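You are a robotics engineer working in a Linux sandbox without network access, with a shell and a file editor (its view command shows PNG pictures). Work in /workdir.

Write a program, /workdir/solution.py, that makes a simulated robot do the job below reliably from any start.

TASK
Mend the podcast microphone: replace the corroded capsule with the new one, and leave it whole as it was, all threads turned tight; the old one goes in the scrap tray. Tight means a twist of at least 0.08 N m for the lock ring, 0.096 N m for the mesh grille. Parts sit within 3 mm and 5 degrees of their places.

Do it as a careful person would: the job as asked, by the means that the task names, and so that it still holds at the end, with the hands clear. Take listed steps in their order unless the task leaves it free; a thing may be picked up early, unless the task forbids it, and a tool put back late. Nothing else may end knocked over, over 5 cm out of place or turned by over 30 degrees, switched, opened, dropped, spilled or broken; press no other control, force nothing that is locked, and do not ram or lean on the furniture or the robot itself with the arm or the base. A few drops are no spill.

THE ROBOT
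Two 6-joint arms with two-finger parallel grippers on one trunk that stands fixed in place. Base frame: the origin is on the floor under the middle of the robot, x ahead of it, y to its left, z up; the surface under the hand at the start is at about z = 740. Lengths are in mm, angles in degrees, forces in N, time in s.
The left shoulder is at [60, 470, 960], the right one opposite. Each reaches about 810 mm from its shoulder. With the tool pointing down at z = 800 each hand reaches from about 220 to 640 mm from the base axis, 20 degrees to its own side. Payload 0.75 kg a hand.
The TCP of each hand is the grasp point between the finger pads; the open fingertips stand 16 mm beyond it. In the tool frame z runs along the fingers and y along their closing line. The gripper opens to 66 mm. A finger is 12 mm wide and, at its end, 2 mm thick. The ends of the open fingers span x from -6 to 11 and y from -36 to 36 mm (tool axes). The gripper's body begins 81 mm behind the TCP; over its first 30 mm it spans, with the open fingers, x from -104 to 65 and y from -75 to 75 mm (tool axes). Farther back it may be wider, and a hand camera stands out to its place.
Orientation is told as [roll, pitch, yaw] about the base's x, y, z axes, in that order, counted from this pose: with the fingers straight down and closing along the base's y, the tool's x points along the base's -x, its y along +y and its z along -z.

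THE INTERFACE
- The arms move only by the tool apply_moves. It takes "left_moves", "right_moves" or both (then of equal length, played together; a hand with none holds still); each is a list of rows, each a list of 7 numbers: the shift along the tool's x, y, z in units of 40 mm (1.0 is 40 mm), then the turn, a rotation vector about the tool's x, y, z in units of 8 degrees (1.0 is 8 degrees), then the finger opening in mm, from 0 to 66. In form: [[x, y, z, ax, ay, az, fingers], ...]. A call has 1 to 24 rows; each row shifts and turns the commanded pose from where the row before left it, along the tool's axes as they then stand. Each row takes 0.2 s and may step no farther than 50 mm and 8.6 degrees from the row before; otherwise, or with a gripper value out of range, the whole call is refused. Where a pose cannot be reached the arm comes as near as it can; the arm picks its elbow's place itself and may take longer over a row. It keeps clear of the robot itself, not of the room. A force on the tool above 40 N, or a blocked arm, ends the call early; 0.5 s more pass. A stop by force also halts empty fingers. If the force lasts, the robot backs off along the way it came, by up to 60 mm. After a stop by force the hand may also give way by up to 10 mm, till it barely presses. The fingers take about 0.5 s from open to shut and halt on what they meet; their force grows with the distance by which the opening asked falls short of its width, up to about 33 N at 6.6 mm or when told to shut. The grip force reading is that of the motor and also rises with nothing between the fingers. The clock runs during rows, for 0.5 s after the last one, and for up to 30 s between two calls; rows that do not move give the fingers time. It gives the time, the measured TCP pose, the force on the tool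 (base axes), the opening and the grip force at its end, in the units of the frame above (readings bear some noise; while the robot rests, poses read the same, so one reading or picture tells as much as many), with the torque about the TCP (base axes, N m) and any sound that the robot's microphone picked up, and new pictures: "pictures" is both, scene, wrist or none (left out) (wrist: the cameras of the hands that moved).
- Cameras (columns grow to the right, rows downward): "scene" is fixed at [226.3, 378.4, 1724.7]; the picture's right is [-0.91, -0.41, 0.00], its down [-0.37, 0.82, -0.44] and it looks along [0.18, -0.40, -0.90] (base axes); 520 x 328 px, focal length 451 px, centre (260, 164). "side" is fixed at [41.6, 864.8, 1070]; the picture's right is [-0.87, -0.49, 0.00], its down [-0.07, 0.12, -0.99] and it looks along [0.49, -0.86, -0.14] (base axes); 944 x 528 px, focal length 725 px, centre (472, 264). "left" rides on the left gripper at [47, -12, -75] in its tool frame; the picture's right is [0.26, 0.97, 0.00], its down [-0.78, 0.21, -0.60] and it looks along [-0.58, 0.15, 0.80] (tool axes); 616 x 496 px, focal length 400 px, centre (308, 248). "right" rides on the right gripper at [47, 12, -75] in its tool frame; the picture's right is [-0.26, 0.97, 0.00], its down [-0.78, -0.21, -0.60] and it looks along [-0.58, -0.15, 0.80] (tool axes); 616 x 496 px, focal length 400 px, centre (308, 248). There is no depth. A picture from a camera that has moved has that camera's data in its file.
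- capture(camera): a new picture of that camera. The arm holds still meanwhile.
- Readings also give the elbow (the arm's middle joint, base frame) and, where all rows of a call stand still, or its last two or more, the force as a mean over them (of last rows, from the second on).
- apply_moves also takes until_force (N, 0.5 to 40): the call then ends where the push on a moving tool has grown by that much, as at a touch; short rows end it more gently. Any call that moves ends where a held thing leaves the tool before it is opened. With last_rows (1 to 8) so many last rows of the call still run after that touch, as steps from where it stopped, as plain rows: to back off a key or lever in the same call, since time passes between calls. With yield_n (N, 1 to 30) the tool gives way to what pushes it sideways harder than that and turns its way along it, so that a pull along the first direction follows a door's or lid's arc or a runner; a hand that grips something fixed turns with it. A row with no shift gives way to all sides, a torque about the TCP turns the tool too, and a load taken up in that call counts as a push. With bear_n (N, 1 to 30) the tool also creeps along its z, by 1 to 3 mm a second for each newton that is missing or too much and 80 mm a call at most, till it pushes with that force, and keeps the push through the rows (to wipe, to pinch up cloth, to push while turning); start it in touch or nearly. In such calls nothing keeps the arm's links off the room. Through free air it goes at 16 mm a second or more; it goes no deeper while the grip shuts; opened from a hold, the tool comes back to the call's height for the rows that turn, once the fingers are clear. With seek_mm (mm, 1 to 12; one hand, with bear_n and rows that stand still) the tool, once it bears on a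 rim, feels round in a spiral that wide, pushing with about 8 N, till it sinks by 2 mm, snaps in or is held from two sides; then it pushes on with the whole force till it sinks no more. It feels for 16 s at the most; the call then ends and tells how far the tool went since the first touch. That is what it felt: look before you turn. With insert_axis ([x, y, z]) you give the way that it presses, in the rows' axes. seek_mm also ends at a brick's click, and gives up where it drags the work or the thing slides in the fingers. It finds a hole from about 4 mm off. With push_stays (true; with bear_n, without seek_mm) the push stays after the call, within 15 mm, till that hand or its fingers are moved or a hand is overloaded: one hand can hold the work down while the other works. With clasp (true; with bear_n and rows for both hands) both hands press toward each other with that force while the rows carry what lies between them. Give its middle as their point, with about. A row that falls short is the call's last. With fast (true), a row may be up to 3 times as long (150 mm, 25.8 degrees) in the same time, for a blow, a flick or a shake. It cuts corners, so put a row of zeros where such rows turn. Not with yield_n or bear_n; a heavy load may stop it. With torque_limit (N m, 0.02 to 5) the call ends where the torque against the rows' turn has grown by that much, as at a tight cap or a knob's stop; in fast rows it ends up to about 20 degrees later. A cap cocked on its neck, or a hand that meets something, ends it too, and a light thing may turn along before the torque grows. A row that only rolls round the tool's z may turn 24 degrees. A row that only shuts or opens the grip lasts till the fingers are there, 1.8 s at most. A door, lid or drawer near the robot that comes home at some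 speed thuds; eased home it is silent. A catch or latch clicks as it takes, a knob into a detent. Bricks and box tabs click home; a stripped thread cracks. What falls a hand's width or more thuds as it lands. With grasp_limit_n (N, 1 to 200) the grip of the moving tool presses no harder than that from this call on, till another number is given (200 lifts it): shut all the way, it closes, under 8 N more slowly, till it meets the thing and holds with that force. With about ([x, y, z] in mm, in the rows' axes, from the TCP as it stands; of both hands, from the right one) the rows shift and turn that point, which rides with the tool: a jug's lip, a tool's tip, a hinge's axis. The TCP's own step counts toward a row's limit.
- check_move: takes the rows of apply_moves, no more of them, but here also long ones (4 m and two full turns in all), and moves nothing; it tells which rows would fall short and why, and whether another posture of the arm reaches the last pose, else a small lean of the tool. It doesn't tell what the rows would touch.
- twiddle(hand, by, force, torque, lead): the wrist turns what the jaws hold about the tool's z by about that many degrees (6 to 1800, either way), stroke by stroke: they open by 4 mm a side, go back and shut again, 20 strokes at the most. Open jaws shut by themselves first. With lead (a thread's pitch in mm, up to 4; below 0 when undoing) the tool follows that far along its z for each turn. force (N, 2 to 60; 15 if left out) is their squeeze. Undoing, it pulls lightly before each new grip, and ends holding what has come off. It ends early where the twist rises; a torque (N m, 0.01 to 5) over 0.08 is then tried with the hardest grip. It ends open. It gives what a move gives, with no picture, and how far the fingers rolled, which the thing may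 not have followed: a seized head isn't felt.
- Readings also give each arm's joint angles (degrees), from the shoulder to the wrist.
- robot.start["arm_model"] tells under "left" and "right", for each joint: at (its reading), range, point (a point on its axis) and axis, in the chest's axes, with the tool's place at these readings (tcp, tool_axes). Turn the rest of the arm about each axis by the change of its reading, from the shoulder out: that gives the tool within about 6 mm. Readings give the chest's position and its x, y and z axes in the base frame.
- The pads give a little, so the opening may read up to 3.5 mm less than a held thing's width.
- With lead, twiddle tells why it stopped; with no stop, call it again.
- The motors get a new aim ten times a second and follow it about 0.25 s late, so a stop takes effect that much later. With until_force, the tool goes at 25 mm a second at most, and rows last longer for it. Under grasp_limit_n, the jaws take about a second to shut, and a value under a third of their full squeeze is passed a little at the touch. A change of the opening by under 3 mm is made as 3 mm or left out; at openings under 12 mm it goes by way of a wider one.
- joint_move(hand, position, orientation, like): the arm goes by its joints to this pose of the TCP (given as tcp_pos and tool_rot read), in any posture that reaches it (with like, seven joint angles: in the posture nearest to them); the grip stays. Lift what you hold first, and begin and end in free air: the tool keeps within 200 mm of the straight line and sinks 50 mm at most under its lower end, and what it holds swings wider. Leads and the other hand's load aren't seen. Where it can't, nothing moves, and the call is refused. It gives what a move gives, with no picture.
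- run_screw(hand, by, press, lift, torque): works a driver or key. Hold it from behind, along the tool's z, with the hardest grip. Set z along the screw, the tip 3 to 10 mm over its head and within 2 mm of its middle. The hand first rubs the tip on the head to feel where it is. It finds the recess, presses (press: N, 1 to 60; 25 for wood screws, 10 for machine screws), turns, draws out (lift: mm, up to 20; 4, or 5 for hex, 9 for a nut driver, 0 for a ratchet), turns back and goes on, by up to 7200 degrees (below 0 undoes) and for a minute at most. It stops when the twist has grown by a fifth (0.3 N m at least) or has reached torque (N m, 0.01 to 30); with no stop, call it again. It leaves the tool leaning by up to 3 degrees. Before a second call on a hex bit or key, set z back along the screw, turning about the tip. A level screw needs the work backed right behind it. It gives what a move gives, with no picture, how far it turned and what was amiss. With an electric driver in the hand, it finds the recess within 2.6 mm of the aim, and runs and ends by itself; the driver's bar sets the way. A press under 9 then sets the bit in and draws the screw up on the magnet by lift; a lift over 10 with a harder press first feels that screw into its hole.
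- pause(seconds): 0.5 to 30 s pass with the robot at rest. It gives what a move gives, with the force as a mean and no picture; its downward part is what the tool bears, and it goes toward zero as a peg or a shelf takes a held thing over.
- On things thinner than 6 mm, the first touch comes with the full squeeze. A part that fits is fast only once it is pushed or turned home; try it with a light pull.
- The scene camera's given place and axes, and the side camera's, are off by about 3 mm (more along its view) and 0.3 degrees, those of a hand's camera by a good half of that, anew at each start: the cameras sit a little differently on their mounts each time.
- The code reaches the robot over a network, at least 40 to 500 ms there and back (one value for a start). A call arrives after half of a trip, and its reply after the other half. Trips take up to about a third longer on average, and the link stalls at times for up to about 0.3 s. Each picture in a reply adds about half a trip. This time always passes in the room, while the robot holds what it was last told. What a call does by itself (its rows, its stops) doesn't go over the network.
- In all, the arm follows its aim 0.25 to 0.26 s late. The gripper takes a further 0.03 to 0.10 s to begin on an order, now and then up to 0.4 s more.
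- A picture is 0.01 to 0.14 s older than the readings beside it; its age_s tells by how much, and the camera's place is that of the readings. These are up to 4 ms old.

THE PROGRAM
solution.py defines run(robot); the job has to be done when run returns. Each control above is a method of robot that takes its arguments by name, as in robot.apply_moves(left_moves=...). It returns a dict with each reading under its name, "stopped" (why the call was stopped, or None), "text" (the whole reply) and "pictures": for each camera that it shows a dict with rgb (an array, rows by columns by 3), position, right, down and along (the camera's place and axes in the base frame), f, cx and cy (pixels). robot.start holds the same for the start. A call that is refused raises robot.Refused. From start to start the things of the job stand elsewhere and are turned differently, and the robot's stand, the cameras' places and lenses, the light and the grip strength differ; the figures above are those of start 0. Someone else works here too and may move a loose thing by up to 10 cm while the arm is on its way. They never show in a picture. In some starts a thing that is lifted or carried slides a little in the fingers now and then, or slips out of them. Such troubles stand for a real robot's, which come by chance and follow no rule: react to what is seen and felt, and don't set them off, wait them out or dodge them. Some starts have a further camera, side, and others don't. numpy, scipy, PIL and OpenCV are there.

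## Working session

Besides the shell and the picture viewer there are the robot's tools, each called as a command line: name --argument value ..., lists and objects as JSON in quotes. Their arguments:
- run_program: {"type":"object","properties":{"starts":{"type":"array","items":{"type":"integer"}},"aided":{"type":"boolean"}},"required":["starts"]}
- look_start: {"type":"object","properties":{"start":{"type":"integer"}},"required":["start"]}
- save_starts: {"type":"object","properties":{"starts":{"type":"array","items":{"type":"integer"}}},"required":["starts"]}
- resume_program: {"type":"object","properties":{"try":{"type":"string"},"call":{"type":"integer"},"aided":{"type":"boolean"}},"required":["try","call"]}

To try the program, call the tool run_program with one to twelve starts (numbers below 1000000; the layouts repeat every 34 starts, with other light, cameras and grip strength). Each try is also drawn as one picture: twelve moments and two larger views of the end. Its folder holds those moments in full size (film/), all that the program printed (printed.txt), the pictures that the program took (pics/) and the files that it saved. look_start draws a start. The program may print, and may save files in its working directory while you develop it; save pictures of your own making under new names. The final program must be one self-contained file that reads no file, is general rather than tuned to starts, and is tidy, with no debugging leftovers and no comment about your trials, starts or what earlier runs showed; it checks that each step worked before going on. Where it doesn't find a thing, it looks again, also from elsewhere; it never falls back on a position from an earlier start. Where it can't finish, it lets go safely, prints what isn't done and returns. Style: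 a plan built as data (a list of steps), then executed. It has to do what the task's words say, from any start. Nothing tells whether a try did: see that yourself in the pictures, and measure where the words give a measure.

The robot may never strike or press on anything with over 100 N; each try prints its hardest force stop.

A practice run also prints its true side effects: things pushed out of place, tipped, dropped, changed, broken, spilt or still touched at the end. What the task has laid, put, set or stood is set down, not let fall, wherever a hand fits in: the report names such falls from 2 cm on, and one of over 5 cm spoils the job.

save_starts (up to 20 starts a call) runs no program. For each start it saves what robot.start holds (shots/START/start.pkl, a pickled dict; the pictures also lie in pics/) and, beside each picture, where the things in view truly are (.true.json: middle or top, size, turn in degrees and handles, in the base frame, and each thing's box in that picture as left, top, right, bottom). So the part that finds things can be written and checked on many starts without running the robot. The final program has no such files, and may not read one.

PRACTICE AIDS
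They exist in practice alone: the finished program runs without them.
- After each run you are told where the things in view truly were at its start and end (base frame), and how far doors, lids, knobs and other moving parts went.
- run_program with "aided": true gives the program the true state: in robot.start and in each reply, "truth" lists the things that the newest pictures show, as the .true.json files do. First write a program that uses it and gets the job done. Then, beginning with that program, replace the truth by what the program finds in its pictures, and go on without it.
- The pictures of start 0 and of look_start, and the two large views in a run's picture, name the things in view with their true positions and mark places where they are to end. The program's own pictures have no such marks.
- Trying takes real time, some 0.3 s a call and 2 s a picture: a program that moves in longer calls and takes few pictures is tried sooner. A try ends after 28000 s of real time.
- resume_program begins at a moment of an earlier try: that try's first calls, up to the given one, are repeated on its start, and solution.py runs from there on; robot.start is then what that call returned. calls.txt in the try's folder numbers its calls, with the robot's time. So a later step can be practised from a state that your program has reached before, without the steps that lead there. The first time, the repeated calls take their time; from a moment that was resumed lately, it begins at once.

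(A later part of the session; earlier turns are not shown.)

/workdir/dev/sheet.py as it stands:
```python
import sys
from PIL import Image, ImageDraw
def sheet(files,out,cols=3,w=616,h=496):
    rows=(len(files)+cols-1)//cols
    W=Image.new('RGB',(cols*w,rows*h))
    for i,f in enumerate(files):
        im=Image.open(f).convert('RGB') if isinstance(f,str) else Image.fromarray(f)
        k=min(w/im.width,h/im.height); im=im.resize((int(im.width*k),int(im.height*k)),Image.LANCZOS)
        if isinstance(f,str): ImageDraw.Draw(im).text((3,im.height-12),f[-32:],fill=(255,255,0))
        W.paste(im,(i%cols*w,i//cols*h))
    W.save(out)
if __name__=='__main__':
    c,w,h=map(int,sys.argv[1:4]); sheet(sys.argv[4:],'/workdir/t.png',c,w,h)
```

```bash
cd /workdir; md5sum solution.py dev/final_063.py; ls runs | tail -15; ls runs/064_start1092; cat runs/064_start1092/printed.txt | tail -20
```

```text
84091d709dd05542b3efd12fbdeb6f13  solution.py
84091d709dd05542b3efd12fbdeb6f13  dev/final_063.py
063_start1081
063_start1082
063_start1083
063_start1084
064_start1085
064_start1086
064_start1087
064_start1088
064_start1089
064_start1090
064_start1091
064_start1092
064_start1093
064_start1094
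064_start1095
calls.txt
film
film.png
pics
printed.txt
solution.py
Trying again, because the corroded capsule has slipped from the fingers.
Stopped, because no hand gets at the corroded capsule. Not done: put the corroded capsule in the scrap tray; put the new capsule in; put the lock ring on; tighten the lock ring; put the mesh grille on; tighten the mesh grille; put the microphone back in its place; push the foam windscreen on; take the hands away.
```

```bash
cd /workdir; cat src/50_bench.py src/60_job.py
```

```text
# ---------------------------------------------------------------- the bench

def block(*sides):
    """Points that fill a box."""
    return np.stack(np.meshgrid(*(np.linspace(a, b, int((b - a) / 18) + 2) for a, b in sides)), -1).reshape(-1, 3)


HOUSING = np.r_[block((-25, 25), (-78, 78), (-200, -72)), block((25, 65), (-35, 35), (-110, -76)),
                block((-112, -25), (-28, 28), (-150, -95))]
FINGER_POINTS = np.linspace(FINGER[:4], FINGER[4:], 7).reshape(-1, 3)
SPINS = range(168, -169, -12)
TILTS = range(0, 36, 5)
RIGHTING_TILT = -40
HANDY_REACH = 545.0


class Bench:
    """Knows where things stand, finds them again and takes the hands to them."""

    def __init__(self, robot):
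        self.robot = robot
        self.left, self.right = self.hands = Hand(robot, "left"), Hand(robot, "right")
        self.foam = Foam("foam windscreen", FOAM, (blue_marks, 29, 18), seat=107, waist=33, width=50, squeeze=12)
        self.grille = Grille("mesh grille", GRILLE, (speckle_marks, 40, 14), seat=95, waist=27, width=40, squeeze=18,
                             tight=0.096)
        self.ring = Ring("lock ring", RING, (red_marks, 8, 12), seat=105, waist=10, width=32, squeeze=15, tight=0.08)
        self.old = Capsule("corroded capsule", OLD_CAPSULE)
        self.new = Capsule("new capsule", NEW_CAPSULE)
        self.mic = Microphone([self.old, self.ring, self.grille, self.foam])
        self.tray = Tray()
        self.idle_twists, self.first_scene, self.changed = [], None, []
        self.bare, self.clutter = np.zeros(GRID.shape[:2], bool), np.zeros(GRID.shape[:2])

    def standing(self, *but):
        things = self.mic, self.tray, self.foam, self.grille, self.ring, self.old, self.new
        return [thing for thing in things if thing.place is not None and thing not in but]

    def rivals(self, thing):
        """The standing things that may be taken for it."""
        others = self.standing(thing, self.tray)
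        return [other for other in others if other is self.mic or other.marks[0] is thing.marks[0]]

    def scene(self):
        return View(self.robot.capture(camera="scene")["pictures"]["scene"])

    # -------- the table

    def note_bare(self, view):
        """Adds to the map of the bare table. Unknown things count as the higher the farther they reach from it."""
        self.bare |= bare_table(view, self.bare | (abs(norm(GRID - self.mic.place) - 110) < 40))
        known = self.table()
        unknown = ~known & np.maximum.accumulate(known)
        self.clutter = np.minimum(12 * unknown + 1.4 * depth(unknown), 170)

    def table(self):
        """The cells that are bare or have things of the job on them."""
        known = self.bare | np.any([thing.distance(GRID) < 12 for thing in self.standing()], 0)
        return known if self.tray.place is None else known | (self.tray.outside(GRID) < 0)

    def ground(self, place):
        """The point under a place on the table, the tray's floor or the microphone's base."""
        on_base = self.mic.distance(flat(place) + UP * TABLE_Z) < 0
        return flat(place) + UP * (TABLE_Z + 10 * on_base + self.tray.floor * (self.tray.outside(place) < 0))

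    def room(self, *but):
        """For each cell, how far it is from anything that stands on the table, and from its edge."""
        room = np.minimum(depth(self.table()), self.tray.outside(GRID))
        return np.min([room] + [thing.distance(GRID) - 8 for thing in self.standing(*but)], 0)

    def berth(self):
        """Where the microphone is worked on: where it stands, or the nearest free place within handy reach."""
        mic, shoulder = self.mic, self.left.chain.shoulder
        if norm(flat(mic.place - shoulder)) < HANDY_REACH + 12:
            return mic.place
        way, beyond = norm(GRID - mic.place), norm(flat(GRID - shoulder)) - HANDY_REACH
        cost = (way + 12 * (way - 38).clip(0) + 9 * beyond.clip(0) + 20 * (beyond - 7).clip(0)
                + 3 * (70 - self.room(mic)).clip(0))
        return mic.place + flat(GRID.reshape(-1, 3)[cost.argmin()] - mic.place)

    def free_spot(self, hand, taker):
        """The handiest bare spot where one hand can put the part that it holds and the taker can pick it up.

        A capsized part is also given the direction in which it is to lie, so that it can be righted.
        """
        part, berth = hand.held, self.berth()
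        room = np.minimum(self.room(), np.minimum(norm(GRID - berth), norm(GRID - self.mic.place)) - 90)
        reaches = np.array([norm(flat(GRID - each.chain.shoulder)) for each in (hand, taker)])
        from_edge = np.maximum.accumulate(self.bare).cumsum(0) * CELL
        cost = (norm(GRID - berth) + 3 * (abs(reaches - 420) - 100).clip(0).max(0)
                + 8 * (55 - room).clip(0) + 2 * (110 - from_edge).clip(0))
        cost[(room < max(part.profile)[0] + 6) | (reaches.max(0) > 700)] = np.inf
        options, tilts = [], [RIGHTING_TILT] if part.capsized and hand.tilt < 45 else TILTS
        while cost.min() < np.inf and not any(option[0] < 0.1 for option in options):
            spot = GRID.reshape(-1, 3)[cost.argmin()]
            outward = spot - taker.chain.shoulder
            for by in (0, 45, -45, 150, -150) if part.capsized else (0,):
                part.axis = part.resting(unit(flat(turned(UP * by) @ outward))) if part.capsized else part.axis
                taking = self.best_grip([taker], part, [spot], tilts)
                options.append((max(self.stance(hand, part, spot)[0], taking[0]), spot, part.axis))
            cost[norm(GRID - spot) < 25 + min(len(options), 25)] = np.inf
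        cramp, spot, part.axis = min(options, key=lambda option: option[0], default=(np.inf, None, part.axis))
        log("spot", spot, part.axis, "cramp %.2f" % cramp, len(options))  # DEV
        if cramp > 3:
            raise Failure("there is no room for the %s" % part.name)
        return spot

    # -------- getting about

    def above(self, place):
        """The point over a place at which a tip clears everything on the table."""
        return np.r_[place[:2], max(place[2], TABLE_Z + self.mic.height + 14)]

    def rise(self, hand):
        """Draws the hand straight up, as far as it reaches, till it is clear even if its part slides."""
        place, lean, _ = hand.tip_pose(hand.goal)
        lowest = place[2] - hand.held.slide if hand.held else hand.p[2] - 18
        lift = self.above(flat(place))[2] - lowest
        path = [hand.posture(place + UP * z, hand.goal[5], lean, hand.goal) for z in np.arange(lift, 0, -10)[::-1]]
        path = [q for q in path if q is not None]
        if lift > 3 and path and not hand.follow(path, ease=False):
            raise Trouble("the %s hand was stopped on its way up" % hand.name)

    def travel(self, hand, place, spin=0.0, tip=None):
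        """Takes a tip to a place by way of free air, with the other hand out of the way."""
        for other in self.hands:
            if other is not hand:
                self.park(other)
        if tip is None and norm(place - hand.at) < 15:
            hand.move(place, pace=8)
        else:
            self.fly(hand, place, spin, hand.tip if tip is None else tip)

    def fly(self, hand, place, spin, tip):
        self.rise(hand)
        held_tip, hand.tip, hand.parked = hand.tip, tip, False
        hand.opening = hand.opening if hand.held else 66.0
        higher = self.above(place) + np.outer(np.arange(hand.held.slide, 0, -8), UP) if hand.held else []
        over = next((point for point in higher if hand.posture(point, spin) is not None), self.above(place))
        try:
            if not hand.move(over, place, spin=spin, pace=28):
                raise Trouble("the %s hand was stopped on its way" % hand.name)
        finally:
            hand.tip = held_tip if hand.held else tip

    def park(self, hand):
        if not hand.parked:
            self.fly(hand, hand.chain.shoulder * [1, 1.25, 0] + [230, 0, TABLE_Z + 270], 0.0, BARE_TIP)
            hand.parked = True

    def stance(self, hand, part, place, tilt=None):
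        """How cramped a hand is at best with a part at a place (0 not at all, over 1 too much), and its spin for that.

        The part is gripped with the given tilt, or else as it is held now.
        """
        held = tilt is None
        tip, best = hand.tip if held else part.tip(tilt), (np.inf, 0.0)
        turn_matters = part.capsized or part.place is not None and norm(place - part.place) < 15
        others = [thing for thing in self.standing(part)
                  if thing is not self.mic or norm(flat(thing.place - place)) > 15]
        for spin in sorted(SPINS, key=lambda spin: abs(abs(spin) - 36 * (len(part.misses) % 5))):
            high = hand.posture(self.above(place), spin, tip=tip)
            q = None if high is None else hand.posture(place, spin, near=high, tip=tip)
            if q is None:
                continue
            tcp, axes, _ = hand.chain.forward(q)
            axes = axes @ hand.error(spin)
            half = np.array([0, hand.wide if held else part.opening(axes[:, 1]), 0]) / 2
            finger = np.r_[FINGER_POINTS + half, np.linspace(PAD, PAD + half, 15)]
            housing, fingers = tcp + HOUSING @ axes.T, tcp + np.r_[finger, finger * [1, -1, 1]] @ axes.T
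            to_trunk = np.max([housing[:, 0] - 145, abs(housing[:, 1]) - 320, housing[:, 2] - 940], 0).min()
            buried = max((TABLE_Z + cell(self.clutter, points) - points[:, 2]).max() for points in (housing, fingers))
            askew = angle(flat(axes @ hand.grain), flat(part.axis)) if held else part.askew(axes, tilt)
            cramp = max(0, (35 - min(q[2], high[2] + 3)) / 9, (26 - min(q[4], high[4])) / 9, (abs(q[3]) - 65) / 25,
                        (q[4] - 114) / 7, (q[1] - 62.5) / 3, (25 - to_trunk) / 15, 0.7 * buried / (abs(buried) + 10),
                        turn_matters * (askew - 7) / 20,
                        *((14 - thing.distance(housing).min()) / 10 for thing in others),
                        *((6 - thing.distance(fingers).min()) / 6 for thing in others))
            if cramp < best[0] - 0.05:
                best = cramp, float(spin)
            if cramp == 0:
                return 0, float(spin)
        return best

    def best_grip(self, hands, part, places, tilts=TILTS):
        """The least cramped way to carry a part between the places: cramp, hand and tilt."""
        best = np.inf, None, None
        for tilt in tilts:
            for hand in hands:
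                cramp = max(self.stance(hand, part, place, tilt)[0] for place in places)
                if cramp == 0:
                    return 0, hand, tilt
                if cramp < best[0] - 0.05:
                    best = cramp, hand, tilt
        return best

    def overlook(self, hand, place, least_tilt=0, spin=0.0, distance=370.0):
        """A wide picture of a place from above."""
        aim = hand.mount + distance * unit(hand.lens[2] - 0.2 * hand.lens[1])
        for tilt in range(least_tilt, 46, 5):
            axis = turned([0, tilt, 0]) @ -UP
            q = hand.posture(place, spin, tip=np.array([aim, axis]))
            if q is not None:
                tip = np.array([PAD, axis])
                station = self.above(hand.chain.forward(q, PAD)[0] - UP * 35) + UP * 35
                station[2] = max(station[2], TABLE_Z + 200)
                if hand.posture(station, spin, tip=tip) is not None:
                    self.travel(hand, station, spin, tip)
                    break
        return hand.mask(hand.picture())

    # -------- finding things

    def lookouts(self, near):
        """Places all over the table, the nearest first."""
        places = GRID[70:240:75, 70::75].reshape(-1, 3)
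        if self.bare.any():
            places = places[cell(blurred(self.table(), 60), places) > 0.1]
        return places[np.argsort(norm(places - (places.mean(0) if near is None else near)))]

    def changes(self, thing):
        """Places where the scene camera shows something new since the survey, the plainest first."""
        if self.first_scene is None:
            return
        for hand in self.hands:
            self.park(hand)
        view = self.scene()
        for other in self.rivals(thing):
            view.hide(lathe(other.profile, other.place + other.foot(other.axis), other.axis), 2)
        change = view.tone - self.first_scene.tone
        change = ramp(norm(change - np.median(change, (0, 1))), 12, 50) * view.free
        self.changed = [place for place, strength in spots(view, (lambda _: change, 12, 1.3 * thing.marks[2]))
                        if strength > 0.07 and cell(blurred(self.table(), 25), place) > 0.1]
        log("  changes", *["%s" % p[:2] for p in self.changed[:9]], len(self.changed))  # DEV
        others = self.standing(thing)
        yield from sorted(self.changed[:8], key=lambda place: any(other.distance(place) < 0 for other in others))

    def look_for(self, hand, thing, place, **how):
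        """A picture from above, in which the microphone's column cannot be taken for a part."""
        view = self.overlook(hand, place, **how)
        if thing is not self.mic:
            view.hide(lathe(self.mic.column, self.mic.place), 6)
        return view

    def likeness(self, view, thing, match):
        """A match counts for less where another thing stands, where nothing has changed, and after misses there."""
        if match.score < 0.3 or match.share_seen < 0.5:
            return -1.0
        middle = match.origin + match.axis * thing.height / 2
        doubt = 0.08 * sum(norm(flat(middle - miss)) < 25 for miss in thing.misses)
        if thing is not self.mic:
            doubt += 0.25 * any(other.distance(middle) < 4 for other in self.rivals(thing))
            if thing.fallen and self.tray.outside(middle) > 20:
                doubt += 0.15 * all(norm(flat(middle - place)) > 30 for place in self.changed)
        return thing.likeness(view, match) - doubt

    def match(self, hand, view, thing, guess, spread):
        """The best match near a guessed place. A dropped thing may lean on what stands there."""
        match = hand.fit(view, thing, guess, spread)
        if thing.dropped and cell(self.room(thing), guess) < 30:
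            leaning = hand.fit(view, thing, guess, spread, may_lean=True)
            return leaning if leaning.score > match.score + 0.06 else match
        return match

    def sightings(self, hand, view, thing, hint):
        """Matches of a thing anywhere on the table in a hand's picture, the likeliest first."""
        guesses = [place for place, _ in spots(view, thing.marks)]
        if thing is not self.mic:
            self.note_bare(view)
            around = blurred(self.table(), 25)
            guesses = [self.ground(place) for place in guesses if cell(around, place) > 0.3
                       and all(other.distance(place + UP * 18) > 6 for other in self.rivals(thing))]
        matches = [self.match(hand, view, thing, place, 2 + 0.3 * thing.marks[2]) for place in guesses[:4]]
< truncated lines 273-482 >
...     show(hand, "put on", part.name, "micro")  # DEV
            return
        show(hand, "CAUGHT", part.name, "micro")  # DEV
        hand.move(base + UP * (mic.height + 10), pace=3)
        part.catches += 1
        if part.catches % 3 == 0:
            self.set_down(hand, self.free_spot(hand, hand))
            if not hand.held:
                self.approach(hand, mic, 10)

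    def gauge(self, part, enough):
        """How far the microphone's top part stands above its seat, or None if it does not show there.

        Unless that is little enough, it is measured again from two other sides.
        """
        hand, mic, rises = self.left, self.mic, []
        for spin in (0, 30, -30):
            if spin or norm(hand.at - self.target(part)) > 20:
                self.travel(hand, self.target(part) + UP * part.headroom, spin, part.tip(10))
            view = hand.mask(hand.picture())
            if hand.sight(mic, 3, view):
                match = hand.fit(view, part, self.target(part), 1.0)
                seen(hand, view, part, match)  # DEV
                log("rise", float(match.origin[2] - mic.place[2] - part.seat))  # DEV
                rises += [match.origin[2] - mic.place[2] - part.seat] if match.score > 0.4 else []
            if min(rises, default=enough) < enough:
                break
        return min(rises, default=None)

    def match_on_microphone(self, view, part):
        """The best match of a part that stands on the microphone at any height, or hangs on it askew."""
        hand, mic, cocked = self.left, self.mic, copy.copy(part)
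        best = max((self.match(hand, view, part, mic.place + UP * height, 4)
                    for height in np.arange(part.seat + 2, mic.height + 4, 8)), key=lambda match: match.score)
        least = max(best.score, part.least_score) + 0.12
        for way in ROUND[::20]:
            cocked.axis = unit(UP + 0.36 * way)
            guess = mic.place + UP * (part.seat + 14) + flat(cocked.axis) * part.height / 2
            match = hand.fit(view, cocked, guess, 4, may_lean=True)
            if match.score > least:
                best, least = match, match.score
        return best

    def find_fallen(self, part, near):
        """Finds a part that has come down: on the microphone, seated or perched, or else anywhere and any way up."""
        hand, mic = self.left, self.mic
        part.fallen, part.dropped = False, True
        if part.upright:
            part.axis = UP
            view = self.overlook(hand, mic.place + UP * 100, least_tilt=15, distance=260)
            hand.sight(mic, 6, view)
            match = self.match_on_microphone(view, part)
            seen(hand, view, part, match, rate=part.likeness(view, match) if match.score > .3 else -1.0)  # DEV
            if match.score > 0.3 and part.likeness(view, match) > 0.1:
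                part.seen_as(match)
                off = part.place - mic.place - UP * part.seat
                if angle(part.axis, UP) < 1 and (norm(off - UP) < 6 or part.soft):
                    mic.add(part, off[2] if part.soft else THREAD_LENGTH * bool(part.tight))
                return
        part.place, part.fallen = self.ground(near), True
        self.search(hand, part)

    def pass_on(self, part, place, hands):
        """One move toward having a part in one of the hands, gripped so that it can be put at a place.

        Gives that hand once it is so.
        """
        holder = next((hand for hand in self.hands if hand.held is part), None)
        if holder in hands and not part.capsized and -7 < holder.tilt < 45 and self.stance(holder, part, place)[0] <= 1:
            return holder
        if holder:
            taker = min(hands, key=lambda hand: norm(place - hand.chain.shoulder))
            self.set_down(holder, self.free_spot(holder, taker))
            return None
        able, start = [self.left] if part in self.mic.parts else self.hands, self.target(part)
        if part.capsized:
            cramp, hand, tilt = self.best_grip(able, part, [start], [RIGHTING_TILT])
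        else:
            cramp, hand, tilt = self.best_grip([hand for hand in able if hand in hands], part, [start, place])
        if cramp > 0.75:
            cramp, hand, tilt = self.best_grip(able, part, [start])
        if cramp > 1.5:
            raise Failure("no hand gets at the %s" % part.name)
        log("way", part.name, hand.name, tilt, "cramp %.2f" % cramp)  # DEV
        if part in self.mic.parts:
            self.take_off(part, tilt)
        else:
            self.pick(hand, part, tilt)
        return None

    def shift(self, mic, place):
        """Carries the microphone a short way, just over the table."""
        hand = self.left
        cramp, _, tilt = self.best_grip([hand], mic, [mic.place, place])
        if cramp < 1.5 and self.approach(hand, mic, tilt) and self.grasp(hand, mic, mic.squeeze):
            self.bare |= mic.distance(GRID) < 12
            hand.move(hand.at + UP * 14, place + UP * 14, pace=5)
            show(hand, "carried", "micro")  # DEV
            self.lower(hand, place, 14, -8)
            mic.place = hand.at
            hand.let_go()
            hand.sight(mic, 5)
            show(hand, "moved", "micro")  # DEV

    def draw_near(self, mic):
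        """Brings the microphone where the hand can turn its threads."""
        for _ in tries(5, "the microphone cannot be brought within reach"):
            berth = self.berth()
            if norm(berth - mic.place) < 6:
                return
            self.shift(mic, berth)

    def bite(self, part, spin):
        """Grips a threaded part for a stroke, and presses so that the microphone does not turn along."""
        hand = self.left
        self.draw_near(self.mic)
        hand.tip = part.tip(0, 1.2)
        place, lean, _ = hand.tip_pose(hand.q)
        if (norm(place - self.target(part)) > 8 or angle(lean, UP) > 4) and not self.approach(hand, part, 0, 1.2):
            return False
        hand.roll(spin)
        self.idle_twists.append(abs(hand.twist))
        if not self.grasp(hand, part, HARDEST):
            self.rise(hand)
            return False
        hand.move(hand.at - UP * 5, ease=False)
        return True

    def turn_home(self, part):
        """One tightening stroke, in ever shorter steps till the thread is at its end. Gives the twist reached."""
        hand, idle, twists = self.left, np.median(self.idle_twists), [0.0] * 3
        yaws = []  # DEV
        while hand.goal[5] > -STROKE and np.mean(twists[-2:]) < 0.26 and twists[-1] < 0.3 and sum(twists[-16:]) < 2.7:
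            step = 2.0 if max(twists[-2:]) > 0.06 else max(8.0, 360 * (part.rise / PITCH - 0.4))
            before = hand.goal[5]
            ran = hand.roll(max(before - step, -STROKE), 7, **({"torque_limit": 0.02} if step > 8 else {}))
            part.rise = max(0.0, part.rise - (before - hand.goal[5]) / 360 * PITCH)
            twists.append(hand.twist - idle if ran else 0.07)
            yaws.append(yaw(hand, part) if np.mean(twists[-3:]) > 0.09 else "")  # DEV
            if not ran:
                hand.move(hand.at - UP * 5, ease=False)
        log("  idle %.3f twists" % idle, " ".join("%d%s" % (100 * t, y) for t, y in zip(twists[3:], yaws)))  # DEV
        return np.mean(twists[-3:]) if hand.goal[5] > -STROKE else 0.0


# ---------------------------------------------------------------- the steps

class Job(Handling):
    """The steps of the repair. Each goes on from the state that it finds and checks its outcome."""

    def survey(self, mic):
        for hand in self.hands:
            self.park(hand)
            hand.jump(hand.goal)
            hand.picture()
        view, hand = self.scene(), self.left
        mic.place = next((place for place, _ in spots(view, mic.marks)), None)
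        for _ in tries(4, "the microphone does not show clearly"):
            if mic.place is not None:
                self.align(hand)
                station = mic.place + UP * (mic.height + 25) + 30 * unit(flat(hand.p - mic.place))
                self.travel(hand, station, tip=self.foam.tip(5))
                if hand.sight(mic, 10):
                    break
            self.search(hand, mic)
        mic.home = mic.place
        self.align(hand)
        self.tray.spot(view)
        self.note_bare(view)
        for side in (-50, 20):
            toward = turned(UP * side) @ unit(flat(hand.chain.shoulder - mic.place))
            self.note_bare(self.overlook(hand, mic.place + 130 * toward))
        if self.tray.place is None:
            self.find_tray(hand)
        self.search(hand, self.new)
        self.first_scene = view

    def unscrew(self, part):
        hand = self.left
        for _ in tries(12, "the %s does not come loose" % part.name):
            if part.rise >= THREAD_LENGTH:
                return
            if self.bite(part, -STROKE):
                hand.roll(STROKE, 12)
                self.idle_twists.append(abs(hand.twist))
                self.mic.add(part, min(THREAD_LENGTH, part.rise + (hand.q[5] + STROKE) / 360 * PITCH))
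                hand.let_go()
                show(hand, "undone", "micro", part.name)  # DEV

    def set_aside(self, part):
        hand = self.left
        for _ in tries(20, "the %s cannot be set aside" % part.name):
            if part in self.mic.parts and part.tight:
                self.unscrew(part)
            clear = 120 if part.dropped else 80
            if part.place is not None and part.upright and norm(flat(part.place - self.mic.place)) > clear:
                return
            if self.pass_on(part, self.mic.place + UP * part.seat, [hand]):
                self.set_down(hand, self.free_spot(hand, hand))

    def scrap(self, part):
        tray = self.tray
        self.find_tray(self.left)
        for _ in tries(20, "the %s cannot be brought to the tray" % part.name):
            if part.place is not None and tray.outside(part.place) < 0:
                if not part.dropped or part.misses or self.best_grip(self.hands, part, [part.target()])[0] > 0.7:
                    return
            hand = self.pass_on(part, tray.place + UP * tray.floor, self.hands)
            if hand:
                self.set_down(hand, tray.place + UP * tray.floor)
                self.find_tray(hand)

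    def fit(self, part):
        mic, slack = self.mic, 4.0 if part.tight else 2.0
        for _ in tries(30, "the %s does not go on" % part.name):
            if part in mic.parts:
                limit = slack + THREAD_LENGTH * bool(part.tight)
                rise = self.gauge(part, limit)
                if rise is None:
                    log("ODD absent")  # DEV
                    mic.remove(part)
                    self.find_fallen(part, mic.place)
                    rise = part.rise
                if part in mic.parts and rise < limit:
                    return
                log("ODD too high")  # DEV
            if self.pass_on(part, mic.place + UP * part.seat, [self.left]):
                self.put_on(part)

    def tighten(self, part):
        for _ in tries(16, "the %s does not get tight" % part.name):
            if self.bite(part, STROKE):
                twist = self.turn_home(part)
                self.mic.rebuild()
                self.left.let_go()
                self.left.sight(self.mic, 3)
                show(self.left, "stroke %.2f left %.2f" % (twist, part.rise), "micro", part.name)  # DEV
                if twist > 1.5 * part.tight:
                    if part.rise < 1.2 or (self.gauge(part, 1.5) or 0.0) < 1.5:
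                        return
                    log("ODD binds")  # DEV
                    self.set_aside(part)
                    self.fit(part)

    def put_back(self, mic):
        for _ in range(4):
            away = flat(mic.place - mic.home)
            place = mic.place - away + 12 * unit(away)
            if norm(away) < 30 or cell(self.room(mic), place) < 50:
                return
            self.shift(mic, place)

    def withdraw(self, _):
        for hand in self.hands:
            for _ in range(3):
                if hand.held:
                    self.set_down(hand, self.free_spot(hand, hand))
            self.park(hand)

    def release_microphone(self):
        for hand in self.hands:
            if {hand.held, hand.lost} & {self.mic, *self.mic.parts}:
                hand.lost = None
                hand.let_go()
                self.rise(hand)

    def recover(self):
        """Finds what has slipped from the fingers."""
        self.release_microphone()
        for hand in self.hands:
            if hand.lost:
                show(hand, "SLIPPED", "micro", hand.lost.name)  # DEV
                hand.let_go()
                self.find_fallen(hand.lost, hand.at)
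                log("FELL", hand.lost.place, hand.lost.axis, tr(self.robot.capture(camera="left"), hand.lost.name))  # DEV
                hand.lost = None

    def carry_out(self, step, thing):
        """Runs a step, and takes it up again after a mishap."""
        for _ in tries(10, "the work on the %s keeps going wrong" % thing.name):
            try:
                self.recover()
                return step(self, thing)
            except Trouble as trouble:
                log("RETRY", trouble)  # DEV
                print("Trying again, because %s." % trouble)

    def give_up(self):
        try:
            self.release_microphone()
            self.withdraw(self.mic)
        except (Trouble, Failure, self.robot.Refused) as trouble:
            print("The hands are not clear, because %s." % trouble)


PLAN = [
    ("look over the bench", Job.survey, "mic"),
    ("pull off the foam windscreen", Job.set_aside, "foam"),
    ("bring the microphone within reach", Job.draw_near, "mic"),
    ("unscrew the mesh grille", Job.unscrew, "grille"),
    ("set the mesh grille aside", Job.set_aside, "grille"),
    ("unscrew the lock ring", Job.unscrew, "ring"),
    ("set the lock ring aside", Job.set_aside, "ring"),
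    ("put the corroded capsule in the scrap tray", Job.scrap, "old"),
    ("put the new capsule in", Job.fit, "new"),
    ("put the lock ring on", Job.fit, "ring"),
    ("tighten the lock ring", Job.tighten, "ring"),
    ("put the mesh grille on", Job.fit, "grille"),
    ("tighten the mesh grille", Job.tighten, "grille"),
    ("put the microphone back in its place", Job.put_back, "mic"),
    ("push the foam windscreen on", Job.fit, "foam"),
    ("take the hands away", Job.withdraw, "mic"),
]


def run(robot):
    job = Job(robot)
    for number, (words, step, name) in enumerate(PLAN):
        log("==", words, "t%d" % job.left.reply["time"])  # DEV
        try:
            job.carry_out(step, getattr(job, name))
        except (Failure, robot.Refused) as failure:
            log("TROUBLE", failure)  # DEV
            job.give_up()
            print("Stopped, because %s. Not done: %s." % (failure, "; ".join(words for words, _, _ in PLAN[number:])))
            return
    print("The microphone is mended.")
```

```bash
cd /workdir; sed -n 268,400p src/50_bench.py; sed -n 1,150p src/60_job.py
```

```text
            self.note_bare(view)
            around = blurred(self.table(), 25)
            guesses = [self.ground(place) for place in guesses if cell(around, place) > 0.3
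                       and all(other.distance(place + UP * 18) > 6 for other in self.rivals(thing))]
        matches = [self.match(hand, view, thing, place, 2 + 0.3 * thing.marks[2]) for place in guesses[:4]]
        matches += [] if hint is None else [self.match(hand, view, thing, self.ground(hint), 10)]
        for match in matches:  # DEV
            seen(hand, view, thing, match, rate=self.likeness(view, thing, match))  # DEV
        rated = sorted(((self.likeness(view, thing, match), match) for match in matches), key=lambda pair: -pair[0])
        return [match for likeness, match in rated if likeness > -0.08]

    def confirm(self, hand, thing, match, spin, least):
        """Makes sure of a sighting from right over it."""
        place = match.origin - thing.foot(thing.resting(match.axis))
        view = self.look_for(hand, thing, place, spin=spin, distance=300)
        match = self.match(hand, view, thing, place if thing is self.mic else self.ground(place), 8)
        seen(hand, view, thing, match, rate=self.likeness(view, thing, match))  # DEV
        if self.likeness(view, thing, match) < least:
            return False
        thing.seen_as(match)
        thing.fallen &= abs(thing.axis[2]) > 0.5
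        return True

    def search(self, hand, thing):
        """Looks for a thing around its last place, where the scene has changed, and all over the table.

        Then it does so again from other sides and with the other hand, growing less exacting.
        """
        def places():
            if last is not None and not thing.fallen:
                yield last, None
            if thing is not self.mic:
                yield from ((place, place) for place in self.changes(thing))
            yield from ((place, None) for place in self.lookouts(self.mic.place if last is None else last))

        last, other = thing.place, self.left if hand is self.right else self.right
        for hand, spin, least in ((hand, 0, 0.05), (hand, 50, 0.02), (other, 0, 0.0), (hand, -50, -0.04)):
            thing.fallen |= thing is not self.mic and (spin != 0 and last is not None or not thing.upright)
            for place, hint in places():
                matches = self.sightings(hand, self.look_for(hand, thing, place, spin=spin), thing, hint)
                if any(self.confirm(hand, thing, match, spin, least) for match in matches):
                    return
        raise Failure("the %s is nowhere to be seen" % thing.name)

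    def find_tray(self, hand):
        """Looks for the tray from the hand, from the scene camera, and then from all over the table."""
        def views():
            if self.tray.place is not None:
                yield self.overlook(hand, self.tray.place)
            self.park(hand)
            yield self.scene()
            yield from (self.overlook(hand, place) for place in self.lookouts(self.tray.place))

        if not any(self.tray.spot(view) for view in views()):
            raise Failure("the scrap tray is nowhere to be seen")

    def align(self, hand):
        """Learns how the hand is truly turned, by a slanting look at the microphone from afar."""
        view = self.overlook(hand, self.mic.place + UP * 40, least_tilt=15)
        sighted = copy.copy(self.mic)
        if hand.sight(sighted, 15, view):
            seen_at, known_at = flat(sighted.place - hand.p), flat(self.mic.place - hand.p)
            if angle(seen_at, known_at) < 9 and abs(norm(seen_at) - norm(known_at)) < 15:
                hand.correct(swing(seen_at, known_at))
        log("align", hand.name, turn_of(hand.skew), hand.mount, len(hand.mounts))  # DEV


# ---------------------------------------------------------------- handling

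THREAD_LENGTH = 3.0
PITCH = 1.0
STROKE = 160.0
HARDEST = 200


class Handling(Bench):
    """Picking up, setting down, and taking parts off the microphone and putting them on."""

    def target(self, part):
        return self.mic.place + UP * (part.seat + part.rise) if part in self.mic.parts else part.target()

    def approach(self, hand, part, tilt, inset=PAD[0]):
        """Brings the open fingers just over a part. Tells whether it is still as it was."""
        thing = self.mic if part in self.mic.parts else part
        before, target = copy.copy(thing), self.target(part)
        spin = self.stance(hand, part, target, tilt)[1]
        part.misses.append(thing.place)
        self.travel(hand, target + UP * part.headroom, spin, part.tip(tilt, inset))
        if not hand.sight(thing, 6):
            if thing.dropped:
                self.find_fallen(thing, thing.place)
            else:
                self.search(hand, thing)
            return False
        part.misses.pop()
        if norm(flat(thing.place - before.place)) > (20 if thing.dropped else 8) or angle(thing.axis, before.axis) > 12:
            return False
        thing.fallen = False
        return True

    def grasp(self, hand, part, squeeze):
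        """Centres the fingers round a part that is under or between them and shuts them."""
        thing = self.mic if part in self.mic.parts else part
        hand.opening, target = part.opening(hand.tool[:, 1]), self.target(part)
        if norm(target - hand.at) > 8:
            hand.move(np.r_[target[:2], hand.at[2]], target + UP * 2, pace=8)
        if not hand.sight(thing, 3) or norm(self.target(part) - hand.at) > 12:
            part.misses.append(thing.place)
            return False
        hand.settle(self.target(part), 0.9, 1.3)
        return hand.close_on(part, self.target(part), squeeze)

    def pick(self, hand, part, tilt):
        """Picks a part up. A righting grip goes on to give it a quarter turn toward upright."""
        if hand.lean_doubt > 1:
            self.align(hand)
        if self.approach(hand, part, tilt) and self.grasp(hand, part, part.squeeze):
            part.place, part.dropped, part.misses = None, False, []
            part.axis = UP if part.upright else part.axis
            hand.move(hand.at + UP * 30, pace=8)
            if tilt == RIGHTING_TILT:
                self.rise(hand)
                turn, part.axis = (90, ROUND[0]) if part.axis[2] < -0.5 else (angle(part.axis, UP), UP)
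                hand.tip = part.tip(tilt + turn)
            hand.check_hold(hand.picture())

    def lower(self, hand, base, height, lowest, lag=2.5):
        """Sinks the held part over a base point in short steps till it is held up. Gives the height reached."""
        shift = flat(hand.tip_pose(hand.goal)[0] - base) + 0.6 * flat(base - hand.at)
        while height > lowest:
            height, before = height - 4, hand.at[2]
            hand.move(base + shift.clip(-3, 3) + UP * height, pace=2, ease=False)
            shift = shift.clip(-3, 3) + 0.5 * flat(base - hand.at)
            log("  down %d" % height, hand.at - base, shift[:2], hand.reply[hand.name + "_contact_force"], np.degrees(hand.tip_pose(hand.q)[1][:2]), hand.width)  # DEV
            if hand.at[2] > max(base[2] + height + lag, before - 3):
                break
        return hand.at[2] - base[2]

    def hover(self, hand, place, height):
        """Brings the held part upright over a place, and gives the picture from there."""
        for _ in range(3):
            tip = hand.tip
            self.travel(hand, place + UP * height, self.stance(hand, hand.held, place)[1])
            view = hand.picture()
            hand.check_hold(view)
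            if angle(tip[1], hand.tip[1]) < 4:
                break
        return hand.mask(view)

    def set_down(self, hand, place):
        """Puts the held part down at a place.

        If it is held up early, something is in the way and the hand keeps hold of it. If that happens
        at three places, it is the part itself that hangs lower than it seems.
        """
        part = hand.held
        self.hover(hand, place, 36)
        if self.lower(hand, place, 36, 12, 8) > 19 or self.lower(hand, place, 12, -4 if part.soft else -12) > 11:
            show(hand, "ODD in the way", part.name)  # DEV
            self.bare &= norm(GRID - place) > 30
            part.balks += 1
            if part.balks % 3:
                return
        part.axis, part.place = UP if part.upright else part.resting(hand.tool @ hand.grain), hand.at
        part.place += hand.at - part.target()
        hand.let_go()
        part.fallen = not hand.sight(part, 3)
        show(hand, "set down", part.name, "micro")  # DEV

    def take_off(self, part, tilt):
        """Lifts the top part off the microphone, unless the microphone comes along."""
        hand, mic = self.left, self.mic
        if not (self.approach(hand, part, tilt) and self.grasp(hand, part, part.squeeze)):
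            return
        start = hand.at
        mic.remove(part)
        hand.move(start + UP * 12, pace=2)
        view = hand.mask(hand.picture())
        stays, comes = (Match(view, BODY, place, UP, hand.p, (2, 2, 0.5, 0.3, 0.3)).score
                        for place in (mic.place, mic.place + hand.at - start))
        show(hand, "lift stays %.2f comes %.2f" % (stays, comes), "micro", part.name)  # DEV
        if comes > stays:
            log("ODD comes along")  # DEV
            mic.add(part, part.rise)
            hand.move(start - UP, pace=2)
            hand.let_go()
            part.rise = max(0.0, part.rise - PITCH)
            return
        hand.move(np.r_[start[:2], mic.place[2] + mic.height + 8], pace=3)
        self.rise(hand)
        hand.check_hold(hand.picture())
        show(hand, "lifted", "micro", part.name)  # DEV

    def put_on(self, part):
        """Lowers the held part onto the microphone.

        Each time that it catches, it is aimed a little differently. Every third time it is put down,
        and the empty hand has a clear look at the microphone.
        """
        hand, mic, catches = self.left, self.mic, part.catches
        rise = THREAD_LENGTH if part.tight else 0.0
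        rest, height, before = part.seat + rise, mic.height + 10, mic.place
        view = self.hover(hand, mic.place + UP * rest, height + 2 - rest)
        if not hand.sight(mic, 0.6 if part.soft else 3, view):
            self.search(hand, mic)
            return
        log("  mic shift", mic.place - before)  # DEV
        if norm(flat(mic.place - before)) > 8:
            return
        base = mic.place + (0.6 if part.soft else 0.25) * (catches % 6) * ROUND[catches * 46 % len(ROUND)]
        hand.settle(base + UP * height, 1.0, 1.5)
        if self.lower(hand, base, height, rest - 8, 7 if part.soft else 2.5) < rest + (6 if part.soft else 2):
            mic.add(part, rise)
            hand.let_go()
            show(hand, "put on", part.name, "micro")  # DEV
            return
        show(hand, "CAUGHT", part.name, "micro")  # DEV
```

View /workdir/runs/064_start1092/film.png

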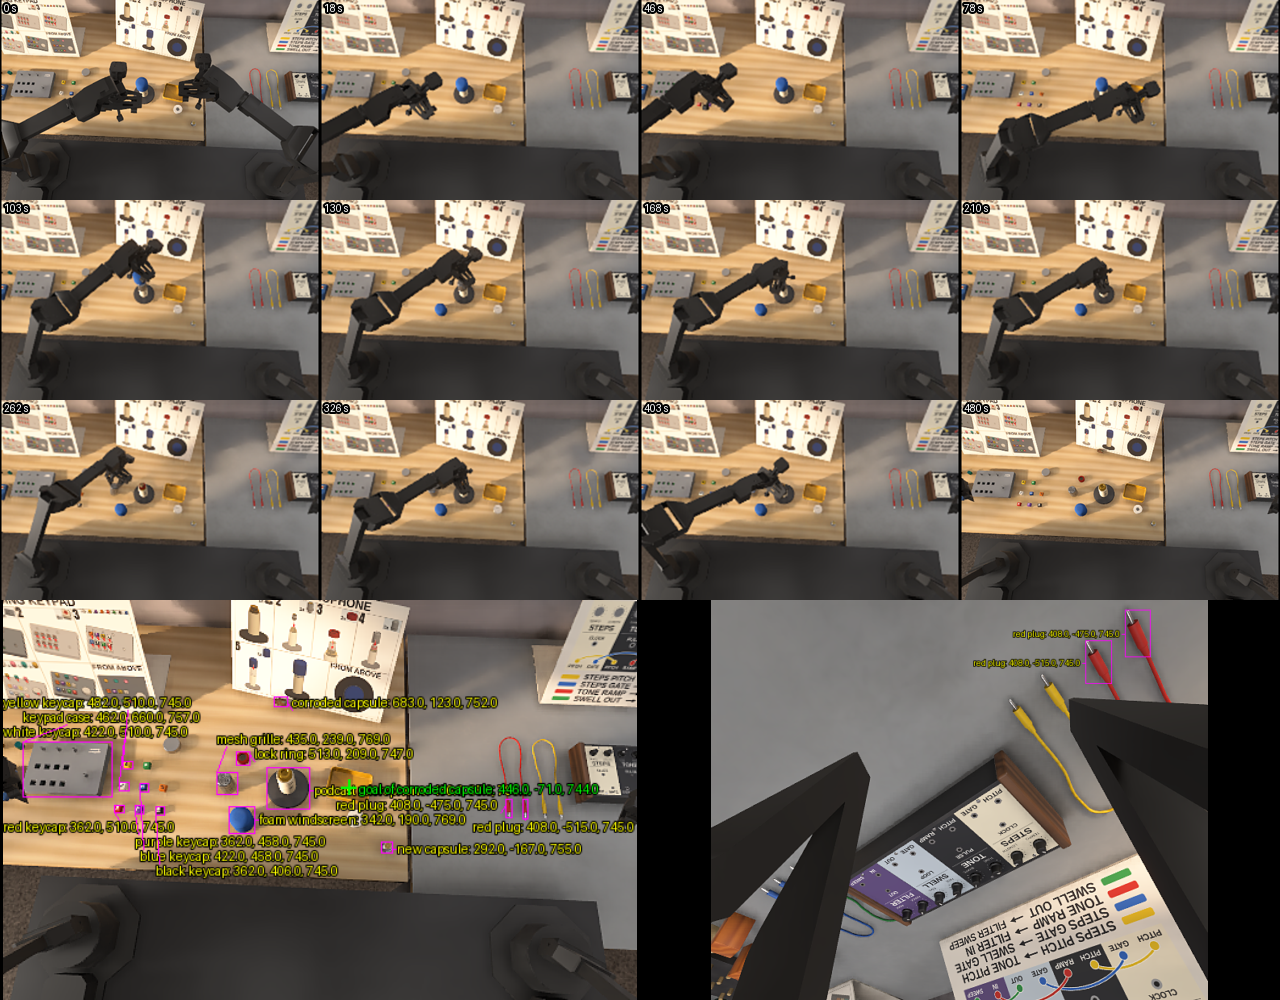

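```bash
cd /workdir; wc -l runs/064_start1092/calls.txt; tail -60 runs/064_start1092/calls.txt | cut -c1-200; ls runs/064_start1092/pics | tail -40
```

```text
244 runs/064_start1092/calls.txt
185 345.2 s apply_moves
186 350.8 s apply_moves
187 352.2 s apply_moves
188 352.4 s capture
189 355.1 s apply_moves
190 355.3 s capture
191 357.3 s apply_moves
192 359.0 s apply_moves
193 360.9 s apply_moves
194 363.1 s apply_moves
195 366.1 s apply_moves
196 366.2 s capture
197 369.7 s apply_moves
198 370.8 s apply_moves
199 370.9 s capture
200 375.0 s apply_moves
201 375.1 s capture
202 376.6 s apply_moves
203 377.9 s apply_moves
204 379.2 s apply_moves
205 380.5 s apply_moves
206 381.8 s apply_moves
207 383.1 s apply_moves
208 384.4 s apply_moves
209 385.7 s apply_moves
210 387.0 s apply_moves
211 388.3 s apply_moves
212 389.2 s apply_moves
213 390.7 s apply_moves
214 390.9 s capture
215 394.8 s apply_moves
216 398.5 s apply_moves
217 398.7 s capture
218 403.2 s apply_moves
219 403.4 s capture
220 406.6 s apply_moves
221 406.8 s capture
222 408.9 s apply_moves
223 411.2 s apply_moves
224 414.0 s apply_moves
225 414.2 s capture
226 416.5 s apply_moves
227 417.6 s apply_moves
228 417.8 s capture
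229 420.4 s apply_moves
230 421.3 s joint_move
231 422.2 s apply_moves
232 423.7 s apply_moves
233 427.2 s apply_moves
234 427.4 s capture
235 434.5 s apply_moves
236 434.6 s capture
237 440.3 s apply_moves
238 440.5 s capture
239 455.4 s apply_moves
240 455.6 s capture
241 462.4 s apply_moves
242 462.5 s capture
243 479.0 s apply_moves
244 480.1 s apply_moves
181_left.json
181_left.png
191_left.json
191_left.png
200_left.json
200_left.png
212_left.json
212_left.png
224_left.json
224_left.png
226_left.json
226_left.png
233_left.json
233_left.png
236_left.json
236_left.png
238_left.json
238_left.png
252_left.json
252_left.png
255_left.json
255_left.png
257_left.json
257_left.png
260_left.json
260_left.png
264_left.json
264_left.png
267_left.json
267_left.png
274_left.json
274_left.png
276_scene.json
276_scene.png
278_left.json
278_left.png
280_left.json
280_left.png
283_left.json
283_left.png
```

```bash
cd /workdir; P=runs/064_start1092/pics; python3 dev/sheet.py 3 500 403 $P/252_left.png $P/255_left.png $P/257_left.png $P/260_left.png $P/264_left.png $P/267_left.png $P/274_left.png $P/280_left.png $P/283_left.png; ls t.png
```

```text
t.png
```

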